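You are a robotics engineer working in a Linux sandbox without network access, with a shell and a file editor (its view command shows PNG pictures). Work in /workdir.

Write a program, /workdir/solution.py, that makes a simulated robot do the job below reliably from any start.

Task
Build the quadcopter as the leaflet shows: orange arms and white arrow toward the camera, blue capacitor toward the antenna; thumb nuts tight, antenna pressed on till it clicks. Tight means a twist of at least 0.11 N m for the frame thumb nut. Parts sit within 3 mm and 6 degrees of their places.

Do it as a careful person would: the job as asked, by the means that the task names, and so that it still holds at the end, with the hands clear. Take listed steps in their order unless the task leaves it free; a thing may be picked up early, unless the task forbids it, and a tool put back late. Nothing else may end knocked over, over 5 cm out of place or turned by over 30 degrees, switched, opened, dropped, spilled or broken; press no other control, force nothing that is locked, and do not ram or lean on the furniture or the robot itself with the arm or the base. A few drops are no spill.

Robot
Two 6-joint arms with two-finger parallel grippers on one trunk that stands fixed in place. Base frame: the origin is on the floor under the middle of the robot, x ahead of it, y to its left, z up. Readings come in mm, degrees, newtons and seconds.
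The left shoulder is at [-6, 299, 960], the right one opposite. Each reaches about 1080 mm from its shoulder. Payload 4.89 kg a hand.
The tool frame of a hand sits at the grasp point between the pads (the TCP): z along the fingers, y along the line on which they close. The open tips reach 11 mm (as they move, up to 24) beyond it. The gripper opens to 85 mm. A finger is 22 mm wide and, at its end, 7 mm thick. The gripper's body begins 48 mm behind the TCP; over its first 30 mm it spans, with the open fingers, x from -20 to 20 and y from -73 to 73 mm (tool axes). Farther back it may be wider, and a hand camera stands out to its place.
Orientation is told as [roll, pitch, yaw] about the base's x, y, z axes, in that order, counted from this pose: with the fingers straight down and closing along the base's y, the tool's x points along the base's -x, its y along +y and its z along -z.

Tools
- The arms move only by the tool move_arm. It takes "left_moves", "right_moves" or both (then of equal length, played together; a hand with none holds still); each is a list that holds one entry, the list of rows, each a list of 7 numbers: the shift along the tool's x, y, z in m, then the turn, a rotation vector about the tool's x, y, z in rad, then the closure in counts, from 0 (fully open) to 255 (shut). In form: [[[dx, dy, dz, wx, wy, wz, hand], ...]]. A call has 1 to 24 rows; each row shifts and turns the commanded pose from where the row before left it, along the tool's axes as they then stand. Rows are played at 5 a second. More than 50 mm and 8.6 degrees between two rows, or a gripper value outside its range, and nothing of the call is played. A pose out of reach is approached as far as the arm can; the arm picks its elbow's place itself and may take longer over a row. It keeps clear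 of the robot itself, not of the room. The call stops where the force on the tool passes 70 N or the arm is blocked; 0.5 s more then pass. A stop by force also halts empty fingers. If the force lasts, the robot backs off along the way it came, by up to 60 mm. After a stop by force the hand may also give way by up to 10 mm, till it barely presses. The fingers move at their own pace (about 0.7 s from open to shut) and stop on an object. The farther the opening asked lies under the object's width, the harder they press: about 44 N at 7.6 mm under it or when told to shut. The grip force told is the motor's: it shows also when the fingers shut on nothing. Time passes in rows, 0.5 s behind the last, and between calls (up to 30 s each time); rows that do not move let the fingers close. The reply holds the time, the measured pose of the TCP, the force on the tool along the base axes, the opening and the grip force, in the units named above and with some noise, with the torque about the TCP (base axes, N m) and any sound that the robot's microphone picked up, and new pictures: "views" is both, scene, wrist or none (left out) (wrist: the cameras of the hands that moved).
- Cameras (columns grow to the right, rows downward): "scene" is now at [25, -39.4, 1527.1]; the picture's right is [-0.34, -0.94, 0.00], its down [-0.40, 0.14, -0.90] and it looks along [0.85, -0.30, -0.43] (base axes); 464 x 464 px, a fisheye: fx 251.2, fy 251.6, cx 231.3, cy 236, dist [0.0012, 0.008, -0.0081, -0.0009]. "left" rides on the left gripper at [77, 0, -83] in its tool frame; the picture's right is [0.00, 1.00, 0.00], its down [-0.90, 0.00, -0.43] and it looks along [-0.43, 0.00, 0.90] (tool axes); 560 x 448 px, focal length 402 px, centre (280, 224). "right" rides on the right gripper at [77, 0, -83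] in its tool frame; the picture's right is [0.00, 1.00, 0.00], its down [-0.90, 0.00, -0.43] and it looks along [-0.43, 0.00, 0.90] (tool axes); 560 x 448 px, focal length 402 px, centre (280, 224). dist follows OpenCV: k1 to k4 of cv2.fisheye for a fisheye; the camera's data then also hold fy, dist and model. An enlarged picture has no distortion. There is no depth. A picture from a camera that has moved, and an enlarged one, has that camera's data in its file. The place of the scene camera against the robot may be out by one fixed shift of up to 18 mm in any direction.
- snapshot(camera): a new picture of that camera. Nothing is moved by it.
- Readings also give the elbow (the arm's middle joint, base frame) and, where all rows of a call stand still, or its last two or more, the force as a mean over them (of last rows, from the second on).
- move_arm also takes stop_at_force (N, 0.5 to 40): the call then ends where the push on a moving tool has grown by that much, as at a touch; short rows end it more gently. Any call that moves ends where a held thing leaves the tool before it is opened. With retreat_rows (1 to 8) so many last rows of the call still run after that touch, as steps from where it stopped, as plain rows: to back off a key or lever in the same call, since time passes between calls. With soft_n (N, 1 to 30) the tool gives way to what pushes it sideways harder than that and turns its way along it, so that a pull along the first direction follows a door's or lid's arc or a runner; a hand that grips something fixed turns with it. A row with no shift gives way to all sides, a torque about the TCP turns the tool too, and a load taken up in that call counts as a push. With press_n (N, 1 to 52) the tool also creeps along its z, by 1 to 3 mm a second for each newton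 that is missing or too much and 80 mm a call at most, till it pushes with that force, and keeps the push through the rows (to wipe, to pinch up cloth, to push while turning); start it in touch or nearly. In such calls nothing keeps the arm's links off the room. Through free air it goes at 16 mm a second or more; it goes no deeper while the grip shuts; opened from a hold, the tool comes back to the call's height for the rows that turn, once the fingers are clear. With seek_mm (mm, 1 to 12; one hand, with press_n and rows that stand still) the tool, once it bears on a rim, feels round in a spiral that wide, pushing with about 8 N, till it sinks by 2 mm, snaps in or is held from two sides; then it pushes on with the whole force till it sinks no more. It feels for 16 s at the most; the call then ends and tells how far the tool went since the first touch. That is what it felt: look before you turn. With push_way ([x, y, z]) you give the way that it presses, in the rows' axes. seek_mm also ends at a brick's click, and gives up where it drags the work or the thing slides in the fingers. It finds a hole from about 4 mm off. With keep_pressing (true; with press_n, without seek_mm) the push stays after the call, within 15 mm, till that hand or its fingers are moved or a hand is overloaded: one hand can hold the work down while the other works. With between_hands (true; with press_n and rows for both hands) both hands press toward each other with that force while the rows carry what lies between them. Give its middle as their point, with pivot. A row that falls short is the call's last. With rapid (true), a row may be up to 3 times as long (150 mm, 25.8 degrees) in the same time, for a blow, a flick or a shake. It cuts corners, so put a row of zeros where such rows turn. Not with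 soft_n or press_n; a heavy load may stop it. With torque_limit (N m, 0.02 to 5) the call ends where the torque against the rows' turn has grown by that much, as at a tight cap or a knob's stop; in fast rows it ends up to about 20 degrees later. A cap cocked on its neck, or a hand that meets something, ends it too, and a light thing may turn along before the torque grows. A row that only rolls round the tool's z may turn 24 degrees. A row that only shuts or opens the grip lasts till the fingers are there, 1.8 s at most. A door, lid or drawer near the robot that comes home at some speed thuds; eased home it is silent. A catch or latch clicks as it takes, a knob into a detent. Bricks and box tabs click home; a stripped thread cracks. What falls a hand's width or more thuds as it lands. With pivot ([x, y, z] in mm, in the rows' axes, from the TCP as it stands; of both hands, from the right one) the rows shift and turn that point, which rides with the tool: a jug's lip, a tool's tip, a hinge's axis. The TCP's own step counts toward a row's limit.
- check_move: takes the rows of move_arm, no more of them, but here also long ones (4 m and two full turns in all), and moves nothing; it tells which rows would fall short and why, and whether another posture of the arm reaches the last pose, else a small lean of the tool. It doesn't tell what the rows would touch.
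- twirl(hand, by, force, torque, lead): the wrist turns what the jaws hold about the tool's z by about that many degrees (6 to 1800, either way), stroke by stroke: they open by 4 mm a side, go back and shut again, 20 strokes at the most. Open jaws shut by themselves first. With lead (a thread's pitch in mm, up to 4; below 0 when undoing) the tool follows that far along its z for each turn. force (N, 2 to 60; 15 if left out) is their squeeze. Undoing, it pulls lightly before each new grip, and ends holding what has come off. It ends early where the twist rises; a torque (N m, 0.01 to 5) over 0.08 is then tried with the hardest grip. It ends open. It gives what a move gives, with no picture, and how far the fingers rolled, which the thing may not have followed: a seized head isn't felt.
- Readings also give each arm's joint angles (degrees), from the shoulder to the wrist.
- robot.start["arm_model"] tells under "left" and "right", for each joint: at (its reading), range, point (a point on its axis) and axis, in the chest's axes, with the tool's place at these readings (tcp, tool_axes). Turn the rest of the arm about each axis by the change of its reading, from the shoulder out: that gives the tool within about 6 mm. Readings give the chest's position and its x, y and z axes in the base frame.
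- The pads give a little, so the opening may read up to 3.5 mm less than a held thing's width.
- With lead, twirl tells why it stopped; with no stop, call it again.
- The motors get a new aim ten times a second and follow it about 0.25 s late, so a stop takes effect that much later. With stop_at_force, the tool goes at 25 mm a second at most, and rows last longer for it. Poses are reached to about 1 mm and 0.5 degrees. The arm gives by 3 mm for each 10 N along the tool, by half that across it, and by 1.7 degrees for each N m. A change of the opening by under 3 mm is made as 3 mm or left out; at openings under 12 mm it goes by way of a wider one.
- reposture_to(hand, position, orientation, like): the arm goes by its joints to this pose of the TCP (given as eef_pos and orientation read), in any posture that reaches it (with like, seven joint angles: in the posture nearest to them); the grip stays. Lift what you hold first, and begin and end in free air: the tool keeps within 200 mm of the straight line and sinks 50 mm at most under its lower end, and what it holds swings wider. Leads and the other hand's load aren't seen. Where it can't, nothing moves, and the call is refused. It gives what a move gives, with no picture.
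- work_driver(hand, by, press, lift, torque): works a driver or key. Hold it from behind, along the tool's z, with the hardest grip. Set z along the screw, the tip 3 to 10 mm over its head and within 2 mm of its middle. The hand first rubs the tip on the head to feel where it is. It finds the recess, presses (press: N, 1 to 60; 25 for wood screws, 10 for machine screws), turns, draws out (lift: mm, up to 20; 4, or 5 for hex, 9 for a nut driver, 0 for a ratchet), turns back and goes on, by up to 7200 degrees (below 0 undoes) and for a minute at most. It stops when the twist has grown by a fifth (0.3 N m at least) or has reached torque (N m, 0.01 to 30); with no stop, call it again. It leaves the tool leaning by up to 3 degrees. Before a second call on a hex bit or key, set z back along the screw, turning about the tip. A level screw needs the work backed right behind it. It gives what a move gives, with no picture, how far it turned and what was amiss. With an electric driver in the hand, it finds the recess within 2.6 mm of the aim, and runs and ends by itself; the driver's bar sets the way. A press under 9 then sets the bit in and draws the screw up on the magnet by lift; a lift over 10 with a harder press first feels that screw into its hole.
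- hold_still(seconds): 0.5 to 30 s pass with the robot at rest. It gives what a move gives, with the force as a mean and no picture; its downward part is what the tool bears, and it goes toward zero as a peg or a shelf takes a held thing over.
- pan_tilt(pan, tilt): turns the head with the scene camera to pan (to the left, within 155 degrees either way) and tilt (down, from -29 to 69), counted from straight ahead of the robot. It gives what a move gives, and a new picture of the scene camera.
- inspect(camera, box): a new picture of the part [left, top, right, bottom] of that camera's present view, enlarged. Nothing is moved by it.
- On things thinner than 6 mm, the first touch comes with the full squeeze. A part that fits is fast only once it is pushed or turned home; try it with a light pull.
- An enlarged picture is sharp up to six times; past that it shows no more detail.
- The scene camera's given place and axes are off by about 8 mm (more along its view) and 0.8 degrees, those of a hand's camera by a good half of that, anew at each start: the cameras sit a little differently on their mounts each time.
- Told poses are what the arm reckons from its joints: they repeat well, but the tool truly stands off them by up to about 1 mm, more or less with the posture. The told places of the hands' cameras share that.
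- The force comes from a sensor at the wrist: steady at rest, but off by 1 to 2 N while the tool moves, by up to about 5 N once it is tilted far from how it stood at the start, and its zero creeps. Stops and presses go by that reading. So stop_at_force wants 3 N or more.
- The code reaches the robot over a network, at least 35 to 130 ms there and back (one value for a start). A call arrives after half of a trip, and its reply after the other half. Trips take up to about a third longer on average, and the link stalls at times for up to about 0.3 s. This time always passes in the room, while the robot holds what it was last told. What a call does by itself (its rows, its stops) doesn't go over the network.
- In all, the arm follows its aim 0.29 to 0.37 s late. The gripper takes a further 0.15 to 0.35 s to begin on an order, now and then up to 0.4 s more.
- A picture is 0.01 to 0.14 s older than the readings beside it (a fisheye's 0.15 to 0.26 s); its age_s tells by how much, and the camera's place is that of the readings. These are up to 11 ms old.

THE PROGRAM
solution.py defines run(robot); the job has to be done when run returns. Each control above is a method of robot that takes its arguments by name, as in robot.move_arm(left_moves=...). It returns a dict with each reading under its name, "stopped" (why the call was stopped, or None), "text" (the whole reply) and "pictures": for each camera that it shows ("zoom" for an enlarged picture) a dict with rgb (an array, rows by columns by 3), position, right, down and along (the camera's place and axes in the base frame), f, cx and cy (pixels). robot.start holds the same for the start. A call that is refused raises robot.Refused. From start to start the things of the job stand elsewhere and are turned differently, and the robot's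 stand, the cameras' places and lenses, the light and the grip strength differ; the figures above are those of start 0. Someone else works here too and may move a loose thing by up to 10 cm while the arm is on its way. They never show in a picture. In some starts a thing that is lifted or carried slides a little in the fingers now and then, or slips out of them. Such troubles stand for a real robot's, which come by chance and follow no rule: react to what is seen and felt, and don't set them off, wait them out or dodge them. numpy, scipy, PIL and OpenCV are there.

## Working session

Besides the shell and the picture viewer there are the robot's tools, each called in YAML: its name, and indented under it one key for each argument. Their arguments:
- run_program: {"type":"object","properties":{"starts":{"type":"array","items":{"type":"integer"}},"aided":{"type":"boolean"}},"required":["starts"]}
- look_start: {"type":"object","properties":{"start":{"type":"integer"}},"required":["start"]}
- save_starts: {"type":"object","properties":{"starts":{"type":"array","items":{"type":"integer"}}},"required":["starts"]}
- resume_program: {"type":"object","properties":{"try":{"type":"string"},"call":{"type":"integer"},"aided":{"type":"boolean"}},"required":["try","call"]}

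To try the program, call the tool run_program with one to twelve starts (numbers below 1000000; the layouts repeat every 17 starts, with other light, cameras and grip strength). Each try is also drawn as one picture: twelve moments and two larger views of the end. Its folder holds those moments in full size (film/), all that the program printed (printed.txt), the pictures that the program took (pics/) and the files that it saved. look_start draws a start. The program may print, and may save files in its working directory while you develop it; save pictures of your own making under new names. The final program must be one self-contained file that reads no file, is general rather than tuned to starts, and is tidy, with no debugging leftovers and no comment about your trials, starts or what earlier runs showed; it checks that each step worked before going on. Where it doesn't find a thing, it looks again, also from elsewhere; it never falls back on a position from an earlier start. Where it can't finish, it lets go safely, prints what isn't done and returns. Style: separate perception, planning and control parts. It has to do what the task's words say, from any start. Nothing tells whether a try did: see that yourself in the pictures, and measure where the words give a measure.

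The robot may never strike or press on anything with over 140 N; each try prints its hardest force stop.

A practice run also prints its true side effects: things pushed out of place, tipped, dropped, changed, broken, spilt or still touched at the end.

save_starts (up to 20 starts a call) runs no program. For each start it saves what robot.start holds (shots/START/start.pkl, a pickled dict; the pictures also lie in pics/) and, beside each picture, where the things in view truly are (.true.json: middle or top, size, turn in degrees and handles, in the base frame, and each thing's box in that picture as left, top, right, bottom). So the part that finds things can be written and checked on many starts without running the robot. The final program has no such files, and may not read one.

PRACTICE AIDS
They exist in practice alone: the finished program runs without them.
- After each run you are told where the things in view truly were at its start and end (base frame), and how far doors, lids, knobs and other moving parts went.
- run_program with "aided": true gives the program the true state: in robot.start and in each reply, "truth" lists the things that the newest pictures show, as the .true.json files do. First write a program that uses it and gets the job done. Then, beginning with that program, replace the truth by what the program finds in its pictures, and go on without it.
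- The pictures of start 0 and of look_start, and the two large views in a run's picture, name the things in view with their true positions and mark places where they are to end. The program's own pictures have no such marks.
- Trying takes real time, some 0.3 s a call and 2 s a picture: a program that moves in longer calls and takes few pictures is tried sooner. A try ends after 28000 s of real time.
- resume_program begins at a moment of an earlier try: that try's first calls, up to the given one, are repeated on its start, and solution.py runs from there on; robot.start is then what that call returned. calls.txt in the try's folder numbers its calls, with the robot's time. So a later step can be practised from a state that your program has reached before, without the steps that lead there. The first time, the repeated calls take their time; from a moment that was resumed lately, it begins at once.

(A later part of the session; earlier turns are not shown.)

run_program:
  starts: [104,105,107,108,110,111,112,113]

```text
start 104: the program ran to its end; ended at 1582 s after 761 calls; force stops 0; side effects: none; picture: runs/029_start104/film.png
truly, at the start (base frame, mm): bottom plate middle [849.0, -203.0, 767.0], turned 154.0 degrees; orange motor arm middle [706.0, 13.0, 764.0], turned -116.0 degrees; standoff middle [735.0, -466.0, 758.0], turned 10.0 degrees; orange motor arm middle [843.0, 47.0, 769.0], turned -90.0 degrees; teal motor arm middle [793.0, 47.0, 769.0], turned -90.0 degrees; standoff middle [881.0, -572.0, 758.0], turned 146.0 degrees; teal motor arm middle [893.0, 47.0, 769.0], turned -90.0 degrees; standoff middle [823.0, -541.0, 758.0], turned -134.0 degrees; clamp plate middle [906.0, -504.0, 763.0], turned 156.0 degrees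; speed controller board middle [835.0, -436.0, 749.0], turned -90.0 degrees; flight controller board middle [893.0, -443.0, 748.0], turned -90.0 degrees; nose camera middle [725.0, 170.0, 757.0], turned -91.0 degrees; top plate middle [816.0, -638.0, 755.0], turned 0.0 degrees; frame thumb nut middle [723.0, -411.0, 750.0], turned 87.0 degrees; frame thumb nut middle [729.0, -500.0, 750.0], turned -176.0 degrees; frame thumb nut middle [723.0, -625.0, 750.0], turned 31.0 degrees
truly, at the end (base frame, mm): bottom plate middle [792.0, -247.0, 767.0], turned 89.0 degrees; orange motor arm middle [737.0, -172.0, 765.0], turned 134.0 degrees; standoff middle [771.0, -208.0, 772.0], turned -52.0 degrees; orange motor arm middle [848.0, -173.0, 765.0], turned 45.0 degrees; standoff middle [770.0, -272.0, 772.0], turned 27.0 degrees; teal motor arm middle [847.0, -307.0, 765.0], turned -45.0 degrees; teal motor arm middle [735.0, -306.0, 765.0], turned -135.0 degrees; clamp plate middle [792.0, -240.0, 768.0], turned -91.0 degrees; speed controller board middle [791.0, -248.0, 766.0], turned 89.0 degrees; nose camera middle [792.0, -174.0, 764.0], turned 89.0 degrees; top plate middle [792.0, -240.0, 788.0], turned 89.0 degrees; frame thumb nut middle [770.0, -272.0, 795.0], turned 105.0 degrees; frame thumb nut middle [812.0, -272.0, 795.0], turned 5.0 degrees; tail antenna middle [791.0, -322.0, 791.0], turned -117.0 degrees; plate tray middle [811.0, -535.0, 748.0], turned -90.0 degrees
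The quadcopter is built.

start 105: the program ran to its end; ended at 1648 s after 773 calls; force stops 0; side effects: none; picture: runs/029_start105/film.png
truly, at the start (base frame, mm): bottom plate middle [849.0, -214.0, 767.0], turned 77.0 degrees; orange motor arm middle [728.0, 80.0, 767.0], turned -70.0 degrees; standoff middle [690.0, -354.0, 754.0], turned 36.0 degrees; orange motor arm middle [849.0, 94.0, 769.0], turned -93.0 degrees; standoff middle [946.0, -450.0, 754.0], turned -45.0 degrees; teal motor arm middle [799.0, 97.0, 769.0], turned -93.0 degrees; standoff middle [691.0, -477.0, 754.0], turned 179.0 degrees; teal motor arm middle [899.0, 91.0, 769.0], turned -93.0 degrees; clamp plate middle [824.0, -437.0, 764.0], turned -90.0 degrees; speed controller board middle [835.0, -387.0, 749.0], turned -90.0 degrees; flight controller board middle [893.0, -393.0, 748.0], turned -90.0 degrees; nose camera middle [746.0, 196.0, 757.0], turned -26.0 degrees; top plate middle [816.0, -588.0, 755.0], turned 0.0 degrees; frame thumb nut middle [741.0, -375.0, 750.0], turned -90.0 degrees; frame thumb nut middle [780.0, -437.0, 750.0], turned -110.0 degrees; frame thumb nut middle [747.0, -529.0, 750.0], turned 8.0 degrees
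truly, at the end (base frame, mm): bottom plate middle [792.0, -199.0, 767.0], turned 89.0 degrees; orange motor arm middle [737.0, -123.0, 765.0], turned 134.0 degrees; orange motor arm middle [849.0, -125.0, 765.0], turned 44.0 degrees; teal motor arm middle [847.0, -259.0, 765.0], turned -46.0 degrees; teal motor arm middle [735.0, -257.0, 765.0], turned -136.0 degrees; standoff middle [771.0, -223.0, 772.0], turned 123.0 degrees; clamp plate middle [792.0, -191.0, 768.0], turned 89.0 degrees; speed controller board middle [792.0, -200.0, 766.0], turned 89.0 degrees; nose camera middle [793.0, -125.0, 764.0], turned 89.0 degrees; top plate middle [792.0, -192.0, 788.0], turned 89.0 degrees; frame thumb nut middle [813.0, -223.0, 795.0], turned -130.0 degrees; frame thumb nut middle [771.0, -223.0, 795.0], turned -126.0 degrees; tail antenna middle [791.0, -273.0, 791.0], turned -111.0 degrees; plate tray middle [811.0, -485.0, 748.0], turned -90.0 degrees
The quadcopter is built.

start 107: the program ran to its end; ended at 1660 s after 780 calls; force stops 0; side effects: none; picture: runs/029_start107/film.png
truly, at the start (base frame, mm): bottom plate middle [818.0, -276.0, 767.0], turned -36.0 degrees; orange motor arm middle [723.0, -48.0, 766.0], turned -55.0 degrees; orange motor arm middle [846.0, -6.0, 769.0], turned -86.0 degrees; standoff middle [835.0, -568.0, 758.0], turned -41.0 degrees; teal motor arm middle [796.0, -10.0, 769.0], turned -86.0 degrees; standoff middle [818.0, -600.0, 758.0], turned -125.0 degrees; teal motor arm middle [896.0, -3.0, 769.0], turned -86.0 degrees; standoff middle [708.0, -652.0, 758.0], turned 37.0 degrees; clamp plate middle [895.0, -591.0, 764.0], turned -87.0 degrees; speed controller board middle [835.0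, -487.0, 749.0], turned -90.0 degrees; nose camera middle [734.0, 112.0, 757.0], turned 26.0 degrees; top plate middle [816.0, -688.0, 755.0], turned 0.0 degrees; frame thumb nut middle [741.0, -475.0, 750.0], turned -90.0 degrees; frame thumb nut middle [689.0, -610.0, 746.0], turned 27.0 degrees; frame thumb nut middle [744.0, -522.0, 750.0], turned -30.0 degrees; tail antenna middle [849.0, 124.0, 780.0], turned -86.0 degrees
truly, at the end (base frame, mm): bottom plate middle [792.0, -281.0, 767.0], turned -91.0 degrees; orange motor arm middle [736.0, -356.0, 765.0], turned -135.0 degrees; orange motor arm middle [848.0, -357.0, 765.0], turned -45.0 degrees; teal motor arm middle [737.0, -222.0, 765.0], turned 135.0 degrees; standoff middle [772.0, -257.0, 772.0], turned -166.0 degrees; teal motor arm middle [849.0, -223.0, 765.0], turned 44.0 degrees; clamp plate middle [792.0, -289.0, 768.0], turned -91.0 degrees; nose camera middle [791.0, -355.0, 764.0], turned -91.0 degrees; top plate middle [793.0, -289.0, 788.0], turned -92.0 degrees; frame thumb nut middle [772.0, -256.0, 795.0], turned -131.0 degrees; frame thumb nut middle [814.0, -257.0, 795.0], turned -16.0 degrees; frame thumb nut middle [812.0, -321.0, 795.0], turned -55.0 degrees; tail antenna middle [794.0, -207.0, 791.0], turned -99.0 degrees; plate tray middle [811.0, -585.0, 748.0], turned -90.0 degrees
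Trying again: the nose camera does not look as it should.
The quadcopter is built.

start 108: the program ran to its end; ended at 1676 s after 821 calls; force stops 0; side effects: none; picture: runs/029_start108/film.png
truly, at the start (base frame, mm): bottom plate middle [806.0, -183.0, 767.0], turned 107.0 degrees; orange motor arm middle [746.0, -5.0, 764.0], turned 84.0 degrees; standoff middle [795.0, -361.0, 758.0], turned 142.0 degrees; orange motor arm middle [843.0, 97.0, 769.0], turned -90.0 degrees; standoff middle [759.0, -510.0, 758.0], turned 127.0 degrees; teal motor arm middle [793.0, 97.0, 769.0], turned -90.0 degrees; standoff middle [673.0, -450.0, 745.0], turned -79.0 degrees; teal motor arm middle [893.0, 97.0, 769.0], turned -90.0 degrees; clamp plate middle [705.0, -604.0, 762.0], turned 140.0 degrees; speed controller board middle [835.0, -386.0, 749.0], turned -90.0 degrees; flight controller board middle [727.0, -401.0, 748.0], turned -110.0 degrees; nose camera middle [989.0, 229.0, 753.0], turned -28.0 degrees; top plate middle [816.0, -588.0, 755.0], turned 0.0 degrees; frame thumb nut middle [903.0, -334.0, 746.0], turned 141.0 degrees; arm tray middle [811.0, 135.0, 747.0], turned -90.0 degrees
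truly, at the end (base frame, mm): bottom plate middle [792.0, -198.0, 767.0], turned 89.0 degrees; orange motor arm middle [848.0, -123.0, 765.0], turned 46.0 degrees; orange motor arm middle [736.0, -123.0, 765.0], turned 135.0 degrees; teal motor arm middle [848.0, -257.0, 765.0], turned -45.0 degrees; standoff middle [771.0, -222.0, 772.0], turned 89.0 degrees; teal motor arm middle [736.0, -257.0, 765.0], turned -135.0 degrees; clamp plate middle [792.0, -190.0, 768.0], turned -91.0 degrees; speed controller board middle [791.0, -198.0, 766.0], turned 89.0 degrees; nose camera middle [794.0, -124.0, 764.0], turned 88.0 degrees; top plate middle [792.0, -190.0, 788.0], turned 89.0 degrees; frame thumb nut middle [812.0, -223.0, 795.0], turned 169.0 degrees; frame thumb nut middle [770.0, -222.0, 795.0], turned 44.0 degrees; tail antenna middle [790.0, -272.0, 791.0], turned -116.0 degrees; plate tray middle [817.0, -481.0, 748.0], turned -92.0 degrees
The quadcopter is built.

start 110: the program ran to its end; ended at 1722 s after 871 calls; force stops 0; side effects: none; picture: runs/029_start110/film.png
truly, at the start (base frame, mm): bottom plate middle [897.0, -305.0, 767.0], turned 115.0 degrees; orange motor arm middle [762.0, -11.0, 769.0], turned -86.0 degrees; standoff middle [737.0, -517.0, 758.0], turned -16.0 degrees; orange motor arm middle [861.0, -4.0, 769.0], turned -86.0 degrees; standoff middle [973.0, -580.0, 754.0], turned 12.0 degrees; teal motor arm middle [812.0, -7.0, 769.0], turned -86.0 degrees; standoff middle [974.0, -636.0, 754.0], turned -143.0 degrees; teal motor arm middle [911.0, -1.0, 769.0], turned -86.0 degrees; standoff middle [813.0, -581.0, 758.0], turned 142.0 degrees; clamp plate middle [887.0, -547.0, 765.0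], turned 141.0 degrees; speed controller board middle [835.0, -487.0, 749.0], turned -90.0 degrees; flight controller board middle [893.0, -493.0, 748.0], turned -90.0 degrees; nose camera middle [912.0, 131.0, 757.0], turned 86.0 degrees; top plate middle [816.0, -688.0, 755.0], turned 0.0 degrees; frame thumb nut middle [700.0, -436.0, 746.0], turned -146.0 degrees; frame thumb nut middle [688.0, -537.0, 746.0], turned 14.0 degrees
truly, at the end (base frame, mm): bottom plate middle [791.0, -285.0, 767.0], turned 88.0 degrees; orange motor arm middle [737.0, -209.0, 765.0], turned 134.0 degrees; standoff middle [771.0, -245.0, 772.0], turned -79.0 degrees; orange motor arm middle [848.0, -211.0, 765.0], turned 45.0 degrees; teal motor arm middle [846.0, -345.0, 765.0], turned -46.0 degrees; teal motor arm middle [734.0, -343.0, 765.0], turned -136.0 degrees; clamp plate middle [791.0, -277.0, 768.0], turned -91.0 degrees; nose camera middle [793.0, -212.0, 764.0], turned 89.0 degrees; top plate middle [791.0, -277.0, 788.0], turned 89.0 degrees; frame thumb nut middle [812.0, -310.0, 795.0], turned -130.0 degrees; frame thumb nut middle [770.0, -309.0, 795.0], turned -105.0 degrees; frame thumb nut middle [771.0, -245.0, 795.0], turned -27.0 degrees; tail antenna middle [789.0, -359.0, 791.0], turned -9.0 degrees; plate tray middle [811.0, -586.0, 748.0], turned -90.0 degrees
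Trying again: the thumb nut has slid in the fingers.
The quadcopter is built.

start 111: the program ran to its end; ended at 1729 s after 837 calls; force stops 0; side effects: none; picture: runs/029_start111/film.png
truly, at the start (base frame, mm): bottom plate middle [811.0, -256.0, 767.0], turned -29.0 degrees; orange motor arm middle [741.0, 50.0, 769.0], turned -92.0 degrees; standoff middle [810.0, -350.0, 754.0], turned -8.0 degrees; orange motor arm middle [841.0, 46.0, 769.0], turned -92.0 degrees; standoff middle [993.0, -525.0, 754.0], turned -39.0 degrees; teal motor arm middle [791.0, 48.0, 769.0], turned -92.0 degrees; standoff middle [689.0, -508.0, 754.0], turned -32.0 degrees; teal motor arm middle [891.0, 45.0, 769.0], turned -92.0 degrees; standoff middle [778.0, -589.0, 758.0], turned -8.0 degrees; clamp plate middle [888.0, -478.0, 765.0], turned 97.0 degrees; speed controller board middle [835.0, -437.0, 749.0], turned -90.0 degrees; flight controller board middle [893.0, -443.0, 748.0], turned -90.0 degrees; nose camera middle [765.0, 157.0, 757.0], turned 66.0 degrees; top plate middle [816.0, -638.0, 755.0], turned 0.0 degrees; frame thumb nut middle [739.0, -383.0, 746.0], turned -44.0 degrees; frame thumb nut middle [688.0, -554.0, 746.0], turned -27.0 degrees
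truly, at the end (base frame, mm): bottom plate middle [794.0, -233.0, 767.0], turned -92.0 degrees; orange motor arm middle [848.0, -309.0, 765.0], turned -46.0 degrees; orange motor arm middle [736.0, -306.0, 765.0], turned -136.0 degrees; teal motor arm middle [739.0, -173.0, 765.0], turned 134.0 degrees; teal motor arm middle [850.0, -174.0, 765.0], turned 45.0 degrees; standoff middle [774.0, -208.0, 772.0], turned -41.0 degrees; clamp plate middle [794.0, -241.0, 768.0], turned -92.0 degrees; speed controller board middle [795.0, -232.0, 766.0], turned -91.0 degrees; flight controller board middle [794.0, -241.0, 773.0], turned -91.0 degrees; top plate middle [794.0, -241.0, 788.0], turned 88.0 degrees; frame thumb nut middle [816.0, -209.0, 795.0], turned -55.0 degrees; frame thumb nut middle [774.0, -208.0, 795.0], turned -44.0 degrees; tail antenna middle [796.0, -159.0, 791.0], turned -107.0 degrees; plate tray middle [811.0, -535.0, 748.0], turned -90.0 degrees
Trying again: the teal motor arm is not where it was.
The quadcopter is built.

start 112: the program ran to its end; ended at 1632 s after 817 calls; force stops 0; side effects: none; picture: runs/029_start112/film.png
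truly, at the start (base frame, mm): bottom plate middle [905.0, -241.0, 767.0], turned 69.0 degrees; orange motor arm middle [793.0, -3.0, 769.0], turned -90.0 degrees; standoff middle [834.0, -468.0, 758.0], turned -96.0 degrees; orange motor arm middle [893.0, -3.0, 769.0], turned -90.0 degrees; standoff middle [832.0, -593.0, 758.0], turned -130.0 degrees; teal motor arm middle [843.0, -3.0, 769.0], turned -90.0 degrees; teal motor arm middle [943.0, -3.0, 769.0], turned -90.0 degrees; standoff middle [748.0, -571.0, 758.0], turned -145.0 degrees; clamp plate middle [941.0, -576.0, 764.0], turned -128.0 degrees; speed controller board middle [882.0, -484.0, 749.0], turned -96.0 degrees; flight controller board middle [939.0, -496.0, 748.0], turned -96.0 degrees; nose camera middle [949.0, 145.0, 757.0], turned 161.0 degrees; top plate middle [844.0, -683.0, 755.0], turned -6.0 degrees; frame thumb nut middle [797.0, -453.0, 750.0], turned -3.0 degrees; frame thumb nut middle [863.0, -631.0, 750.0], turned -169.0 degrees; frame thumb nut middle [822.0, -526.0, 750.0], turned -68.0 degrees
truly, at the end (base frame, mm): bottom plate middle [842.0, -288.0, 767.0], turned 88.0 degrees; orange motor arm middle [788.0, -212.0, 765.0], turned 133.0 degrees; orange motor arm middle [899.0, -215.0, 765.0], turned 45.0 degrees; teal motor arm middle [896.0, -349.0, 765.0], turned -46.0 degrees; standoff middle [820.0, -312.0, 772.0], turned 45.0 degrees; teal motor arm middle [784.0, -345.0, 765.0], turned -137.0 degrees; clamp plate middle [842.0, -280.0, 768.0], turned 88.0 degrees; nose camera middle [845.0, -215.0, 764.0], turned 88.0 degrees; top plate middle [842.0, -281.0, 788.0], turned 87.0 degrees; frame thumb nut middle [820.0, -312.0, 795.0], turned 48.0 degrees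; frame thumb nut middle [862.0, -313.0, 795.0], turned 81.0 degrees; tail antenna middle [839.0, -362.0, 791.0], turned 149.0 degrees
The quadcopter is built.

start 113: the program ran to its end; ended at 1722 s after 811 calls; force stops 0; side effects: none; picture: runs/029_start113/film.png
truly, at the start (base frame, mm): bottom plate middle [869.0, -168.0, 767.0], turned -46.0 degrees; orange motor arm middle [813.0, 90.0, 769.0], turned -88.0 degrees; standoff middle [795.0, -369.0, 758.0], turned 158.0 degrees; orange motor arm middle [913.0, 93.0, 769.0], turned -88.0 degrees; standoff middle [1013.0, -447.0, 754.0], turned -108.0 degrees; teal motor arm middle [863.0, 92.0, 769.0], turned -88.0 degrees; standoff middle [765.0, -536.0, 758.0], turned -51.0 degrees; teal motor arm middle [981.0, 236.0, 764.0], turned 104.0 degrees; standoff middle [835.0, -451.0, 758.0], turned -96.0 degrees; clamp plate middle [865.0, -555.0, 767.0], turned 17.0 degrees; speed controller board middle [877.0, -368.0, 749.0], turned -89.0 degrees; flight controller board middle [935.0, -373.0, 748.0], turned -89.0 degrees; nose camera middle [868.0, 224.0, 757.0], turned -9.0 degrees; top plate middle [862.0, -570.0, 755.0], turned 1.0 degrees; frame thumb nut middle [753.0, -346.0, 750.0], turned 66.0 degrees; frame thumb nut middle [764.0, -435.0, 750.0], turned -129.0 degrees
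truly, at the end (base frame, mm): bottom plate middle [840.0, -162.0, 767.0], turned -90.0 degrees; orange motor arm middle [896.0, -236.0, 765.0], turned -45.0 degrees; orange motor arm middle [785.0, -236.0, 765.0], turned -135.0 degrees; standoff middle [861.0, -137.0, 772.0], turned 149.0 degrees; teal motor arm middle [784.0, -102.0, 765.0], turned 135.0 degrees; teal motor arm middle [896.0, -102.0, 765.0], turned 45.0 degrees; clamp plate middle [840.0, -169.0, 768.0], turned 91.0 degrees; top plate middle [840.0, -169.0, 788.0], turned 91.0 degrees; frame thumb nut middle [861.0, -137.0, 795.0], turned 119.0 degrees; frame thumb nut middle [819.0, -137.0, 795.0], turned -66.0 degrees; tail antenna middle [840.0, -87.0, 791.0], turned -106.0 degrees
Trying again: the orange motor arm does not look as it should.
The quadcopter is built.
```

```bash
cd /workdir; ls; grep -E "TROUBLE|ADMITTED" runs/029_start*/log.txt | head -40
```

```text
build.py
dev
pics
runs
shots
show_truth.py
solution.py
src
src_024
src_025
src_028
start0
runs/029_start107/log.txt:#298 TROUBLE the nose camera does not look as it should 
runs/029_start107/log.txt:#307    ADMITTED no truth
runs/029_start110/log.txt:#516 TROUBLE the thumb nut has slid in the fingers 
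runs/029_start111/log.txt:#47 TROUBLE the teal motor arm is not where it was 
runs/029_start111/log.txt:#104    ADMITTED no truth
runs/029_start113/log.txt:#111 TROUBLE the orange motor arm does not look as it should 
runs/029_start113/log.txt:#119    ADMITTED no truth
```

```bash
cd /workdir; for s in 107 110 111 113; do echo "=== $s"; n=$(grep -n "TROUBLE" runs/029_start$s/log.txt | head -1 | cut -d: -f1); sed -n "$((n-14)),$((n+12))p" runs/029_start$s/log.txt | cut -c1-220; done
```

```text
=== 107
#276  shut 38.80 [-0.16 -0.17 1.39 | 0.24 0.07 -0.01] [-0.3  0.9  3.3]
#278  held [0.19 0.22 0.00 | -0.01 0.13 0.03] 0.99 316.36
#280  drone (790.48 -289.86 740.18 y-90.02 l0.02) 0.79 557.41
#280  held [0.11 -0.10 0.03 | -0.18 0.15 -0.06] 1.00 306.07
#284  hover drone [0.30 -0.22 -0.13 | -0.02 0.06 0.03] 0.90 318.98 part [-0.05 0.09 -0.10 | 0.14 -0.17 0.04] 0.99 297.00
#286    lined up 1 [-0.1  0.3]
#289  insert flight controller 0 True at 0.12 [-0.09 0.09 0.12 | 0.29 -0.22 0.06] [-0.3  0.1  1.8]
#292  seated flight controller [-0.26 0.16 0.25 | 0.09 0.26 0.07] 0.94 284.97 drone (790.55 -290.24 740.12 y-90.07 l0.09) 0.89 315.03
#292 === step 8 nose camera
#292 plan nose camera right 5.43 (732.22 111.02 744.14 y23.79 l0.01) False (765.91 -51.10 744.00 y15.00 l0.00) grip 32 [1.50 0.00 -29.63 | 0.00 0.00 0.00] 5.00
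#298      measure nose camera free (732.50 110.84 741.91 y25.57 l2.72) 0.40 rest (730.66 110.70 743.71 y25.67 l0.04) 0.42 169.27
#298      measure nose camera free (767.34 96.71 788.71 y162.75 l92.72) 0.27 rest (765.85 97.36 760.00 y159.29 l90.00) 0.04 7.34
#298     merits [1, 0]
#298 examined nose camera (730.66 110.70 743.71 y25.67 l0.04) 0.42 169.27
#298 TROUBLE the nose camera does not look as it should 
#307      measure nose camera free (794.01 108.49 743.77 y68.74 l0.63) 0.83 rest (794.03 108.31 743.85 y68.81 l0.03) 0.85 429.00
#307    new nose camera (794.56 108.81 744.00 y66.00 l0.00) (794.03 108.31 743.85 y68.81 l0.03) 0.85 429.00
#307      measure standoff free (780.58 109.38 742.16 y1.27 l4.06) 0.50 rest (779.14 110.17 743.98 y0.93 l0.01) 0.38 42.00
#307    new standoff (783.97 110.75 744.00 y0.00 l0.00) (779.14 110.17 743.98 y0.93 l0.01) 0.38 42.00
#307    one too many
#307      measure nose camera free (794.23 108.70 743.68 y68.72 l1.12) 0.86 rest (794.02 108.33 743.81 y68.80 l0.02) 0.86 510.00
#307     merits [911]
#307    admit nose camera (794.02 108.33 743.81 y68.80 l0.02) 0.86 510.00
#307    ADMITTED no truth
#307 plan nose camera right 7.01 (794.02 108.33 743.81 y68.80 l0.02) False (765.91 -51.10 744.00 y15.00 l0.00) grip 32 [7.62 0.00 -30.38 | 0.00 -15.00 0.00] 5.00
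#315      measure antenna free (849.48 124.32 743.25 y-6.06 l0.15) 0.96 rest (848.93 123.97 743.66 y-2.72 l0.07) 0.94 181.37
#315      measure nose camera free (795.18 109.31 743.02 y68.02 l4.60) 0.80 rest (794.32 107.52 743.19 y67.89 l0.03) 0.76 275.90
=== 110
#503  set [0.11 0.00 0.77 | 0.01 0.14 0.08] [-0.5 -0.4  1.2]
#505 plan thumb nut right 0.01 (814.84 -649.92 743.24 y-30.08 l0.14) True (768.45 -247.92 789.34 y0.43 l0.03) grip 17 [0.00 0.00 -27.52 | 0.00 0.00 0.00] 5.00
#511      measure thumb nut free (814.45 -649.09 745.05 y-28.14 l0.74) 0.98 rest (814.59 -649.32 744.27 y-29.05 l0.01) 0.96 144.56
#511      measure thumb nut free (813.84 -648.34 759.24 y-32.28 l172.18) 0.91 rest (815.42 -650.34 756.23 y-28.17 l179.99) 0.48 72.75
#511      measure thumb nut free (817.06 -653.68 748.40 y109.88 l50.43) 0.55 rest (817.54 -655.27 753.03 y119.73 l89.99) 0.52 73.31
#511      measure thumb nut free (813.78 -648.52 759.38 y-147.27 l173.31) 0.88 rest (815.57 -650.21 756.21 y-144.45 l180.00) 0.48 72.29
#511     merits [71, 63, 17, 58]
#511      measure thumb nut free (813.75 -648.35 759.27 y152.00 l171.92) 0.91 rest (815.58 -650.23 756.19 y149.43 l180.00) 0.53 79.62
#511     collar [0.6 0.7]
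#511 examined thumb nut (814.59 -649.32 744.27 y-29.05 l0.01) 0.96 144.56
#513  down [-0.43 -0.34 -0.21 | -0.30 -0.10 0.22] [-0.3 -0.5  0.7]
#514  shut 17.10 [-0.38 -0.26 -0.01 | 0.20 -0.19 0.12] [-0.2 -0.8  0.7]
#516  held [0.30 -0.01 0.06 | -0.01 -0.00 -0.00] 0.11 5.32
#516    slid? [-0.94 0.08 4.91 | 0.03 1.74 0.01] 0.99 52.62
#516 TROUBLE the thumb nut has slid in the fingers 
#521  set [0.31 -0.40 -0.93 | 0.20 -0.10 0.20] [-0.4 -0.8  0.9]
#530    doubtful thumb nut (687.29 -538.17 740.02 y1.79 l0.00) 1.00 0.44 0.09
#530      measure thumb nut free (686.88 -537.71 739.45 y2.58 l1.37) 0.63 rest (686.93 -537.80 739.95 y2.97 l0.00) 0.61 75.00
#530    new thumb nut (687.49 -538.56 740.02 y1.79 l0.00) (686.93 -537.80 739.95 y2.97 l0.00) 0.61 75.00
#530 plan thumb nut right 0.11 (814.11 -650.06 747.94 y-30.08 l0.09) True (768.45 -247.92 789.34 y60.43 l0.03) grip 17 [0.00 0.00 -27.52 | 0.00 0.00 0.00] 5.00
#536      measure thumb nut free (814.03 -649.99 743.80 y-29.51 l0.23) 0.99 rest (814.02 -649.91 743.94 y-32.10 l0.00) 0.98 146.42
#536      measure thumb nut free (814.01 -650.01 743.75 y-26.53 l0.42) 0.98 rest (814.01 -649.92 743.94 y-26.54 l0.00) 0.98 147.00
#536      measure thumb nut free (813.58 -649.40 757.92 y-48.26 l172.80) 0.88 rest (814.71 -650.80 756.26 y-47.90 l180.00) 0.68 101.64
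#536      measure thumb nut free (813.43 -649.49 758.22 y-175.09 l173.55) 0.87 rest (814.71 -650.80 756.26 y-174.32 l180.00) 0.68 102.18
#536      measure thumb nut free (815.74 -656.46 747.96 y-169.26 l65.89) 0.54 rest (815.60 -656.29 752.95 y-166.22 l90.00) 0.53 74.28
#536     merits [74, 75, 59, 56, 19]
#536      measure thumb nut free (813.55 -649.38 757.96 y149.07 l172.63) 0.92 rest (814.71 -650.80 756.26 y149.81 l180.00) 0.68 102.17
=== 111
#24      measure orange motor arm free (741.84 96.35 752.11 y-91.65 l3.14) 0.68 rest (741.70 96.36 752.10 y-91.69 l1.55) 0.66 516.00
#24    new orange motor arm (743.38 93.53 745.92 y-93.00 l5.40) (741.70 96.36 752.10 y-91.69 l1.55) 0.66 516.00
#24      measure bottom plate free (815.55 -256.91 745.98 y-28.80 l0.48) 0.74 rest (816.35 -256.94 741.84 y-28.79 l0.14) 0.52 1032.00
#24    new bottom plate (816.31 -257.01 740.00 y-28.50 l0.00) (815.55 -256.91 745.98 y-28.80 l0.48) 0.74 1467.00
#26    calibrate 1 0.00 (818.65 -258.26 740.00 y-28.83 l0.01) 0.93 [0.10 -0.68 3.95 | -0.19 -0.21 -0.10]
#28    calibrate 2 0.91 (817.97 -259.28 740.00 y-28.86 l0.02) 0.88 [-0.88 -1.33 3.78 | -0.19 -0.24 -0.07]
#30    calibrate 3 0.00 (817.77 -258.96 740.01 y-28.82 l0.02) 0.82 [-0.47 -1.57 3.93 | -0.21 -0.27 -0.10]
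#32    calibrate 4 0.00 (817.87 -258.88 740.01 y-28.77 l0.01) 0.83 [-0.55 -1.68 4.05 | -0.25 -0.23 -0.15]
#34    calibrate 5 0.65 (817.87 -258.88 740.01 y-28.65 l0.01) 0.84 [-0.73 -1.66 3.99 | -0.25 -0.18 -0.26]
#36    calibrate 6 0.00 (817.82 -258.92 740.00 y-28.89 l0.01) 0.85 [-0.39 -1.57 3.95 | -0.24 -0.26 -0.02]
#38    calibrate 7 0.00 (817.79 -258.90 740.00 y-28.86 l0.03) 0.86 [-0.48 -1.52 3.97 | -0.22 -0.23 -0.03]
#40    calibrate 8 0.00 (817.84 -258.86 739.99 y-28.82 l0.06) 0.86 [-0.69 -1.44 4.02 | -0.21 -0.19 -0.07]
#43    calibrate 1 0.00 (788.95 95.70 754.91 y-91.63 l0.05) 0.88 [0.02 0.55 -2.91 | 0.29 -0.00 -0.01]
#45    calibrate 2 1.82 (791.62 97.84 755.28 y-91.65 l0.16) 0.86 [0.95 3.67 -1.69 | 0.48 0.31 0.10]
#47 TROUBLE the teal motor arm is not where it was 
#71    leaflet (1002.46 -239.92 740.00 y-8.00 l0.00) 412.01
#71    tray (810.00 86.00 740.00 y0.00 l0.00) (808.35 84.91 739.79 y-1.79 l0.05) 0.91
#71    tray (812.00 -536.00 740.00 y0.00 l0.00) (810.82 -534.50 739.83 y-0.05 l0.04) 0.86
#71      measure orange motor arm free (841.08 96.10 754.43 y-91.57 l1.91) 0.79 rest (841.20 96.11 754.24 y-91.74 l0.38) 0.76 681.00
#71    new orange motor arm (845.10 94.79 745.92 y-94.50 l5.40) (841.20 96.11 754.24 y-91.74 l0.38) 0.76 681.00
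#71      measure orange motor arm free (740.78 99.03 756.07 y-91.66 l0.63) 0.72 rest (740.84 99.11 756.04 y-91.65 l0.43) 0.71 582.00
#71    new orange motor arm (740.66 98.89 745.92 y-91.50 l5.40) (740.84 99.11 756.04 y-91.65 l0.43) 0.71 582.00
#71      measure teal motor arm free (795.16 114.45 754.69 y-91.40 l2.76) 0.79 rest (795.00 114.45 754.79 y-91.44 l0.15) 0.80 705.00
#71    new teal motor arm (797.75 113.46 745.92 y-93.00 l5.40) (795.00 114.45 754.79 y-91.44 l0.15) 0.80 705.00
#71      measure teal motor arm free (891.37 94.59 753.66 y-91.53 l0.29) 0.87 rest (891.42 94.55 753.42 y-91.88 l0.79) 0.86 726.00
#71    new teal motor arm (895.49 92.16 745.92 y-94.50 l5.40) (891.42 94.55 753.42 y-91.88 l0.79) 0.86 726.00
#71      measure bottom plate free (817.46 -258.83 740.37 y-28.71 l0.15) 0.72 rest (817.51 -258.81 740.21 y-28.72 l0.07) 0.72 1395.00
=== 113
#90  drone (841.06 -169.56 739.98 y-89.91 l0.00) 0.86 339.62
#90  held [0.09 0.03 0.13 | -0.01 0.05 0.24] 0.93 189.76
#94  hover drone [0.10 -0.24 0.03 | -0.00 0.03 0.08] 0.86 302.96 part [0.22 -0.05 -0.12 | -0.01 -0.16 0.14] 0.85 110.96
#98    lined up 3 [0.39 0.13]
#101  insert orange motor arm 0 True at 0.09 [-0.64 0.58 0.07 | -0.06 -0.05 -0.07] [0.5 0.  0.8]
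#104  seated orange motor arm [-0.22 0.26 -0.32 | 0.06 -0.01 0.12] 0.83 177.09 drone (840.80 -169.58 740.06 y-89.91 l0.05) 0.86 321.68
#104 === step 2 orange motor arm
#104 plan orange motor arm left 8.33 (910.87 142.39 754.78 y-88.52 l0.12) False (766.99 -35.00 741.92 y0.00 l5.40) grip 12.40 [-41.64 0.00 -22.30 | 23.49 0.00 -178.46] 5.00
#111      measure teal motor arm free (860.01 140.04 755.44 y-88.39 l0.65) 0.88 rest (860.04 140.10 755.35 y-88.44 l0.04) 0.86 682.62
#111      measure orange motor arm free (910.91 142.47 753.34 y-87.87 l5.55) 0.44 rest (910.27 141.70 754.86 y-88.35 l0.06) 0.45 361.04
#111      measure orange motor arm free (910.91 142.49 753.31 y-87.87 l5.46) 0.44 rest (910.27 141.70 754.86 y-88.35 l0.06) 0.45 361.04
#111      measure orange motor arm free (910.92 142.52 753.24 y-87.84 l5.44) 0.44 rest (910.26 141.70 754.87 y-88.35 l0.05) 0.45 358.85
#111     merits [61, 61, 60]
#111 examined orange motor arm (910.27 141.70 754.86 y-88.35 l0.06) 0.45 361.04
#111 TROUBLE the orange motor arm does not look as it should 
#119      measure orange motor arm free (926.10 125.45 755.04 y-79.74 l0.96) 0.87 rest (926.07 125.47 755.00 y-79.91 l0.09) 0.85 816.00
#119    new orange motor arm (925.54 125.38 755.00 y-79.50 l0.00) (926.07 125.47 755.00 y-79.91 l0.09) 0.85 816.00
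#119      measure standoff free (857.11 212.14 743.41 y0.10 l0.71) 0.34 rest (856.84 212.32 744.03 y0.72 l0.01) 0.27 17.70
#119    new standoff (858.28 214.34 744.00 y0.00 l0.00) (856.84 212.32 744.03 y0.72 l0.01) 0.27 17.70
#119    one too many
#119      measure orange motor arm free (926.10 125.46 755.04 y-79.74 l0.94) 0.87 rest (926.07 125.47 755.00 y-79.91 l0.09) 0.85 816.00
#119     merits [3601]
#119    admit orange motor arm (926.07 125.47 755.00 y-79.91 l0.09) 0.85 816.00
#119    ADMITTED no truth
#119 plan orange motor arm right 9.91 (926.07 125.47 755.00 y-79.91 l0.09) False (798.63 -277.57 741.92 y-15.00 l5.40) grip 28 [-110.97 -10.34 -34.69 | -31.29 -18.07 -116.78] 5.00
#123      measure standoff free (862.13 215.81 749.50 y72.00 l90.00) 0.00 rest (862.13 215.81 749.50 y72.00 l90.00) 0.00 0.00
#123    new standoff (862.13 215.81 749.50 y72.00 l90.00) (862.13 215.81 749.50 y72.00 l90.00) 0.00 0.00
```

```bash
cd /workdir; wc -l src/*
```

```text
   128 src/a_geometry.py
   267 src/b_shapes.py
   225 src/bb_kinds.py
   291 src/c_vision.py
   186 src/cc_finding.py
   128 src/cd_searching.py
    62 src/ce_fixtures.py
   342 src/d_bench.py
    76 src/e_kinematics.py
   400 src/f_planning.py
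   195 src/g_control.py
   130 src/h_looking.py
   225 src/i_handling.py
   145 src/j_job.py
  2800 total
```

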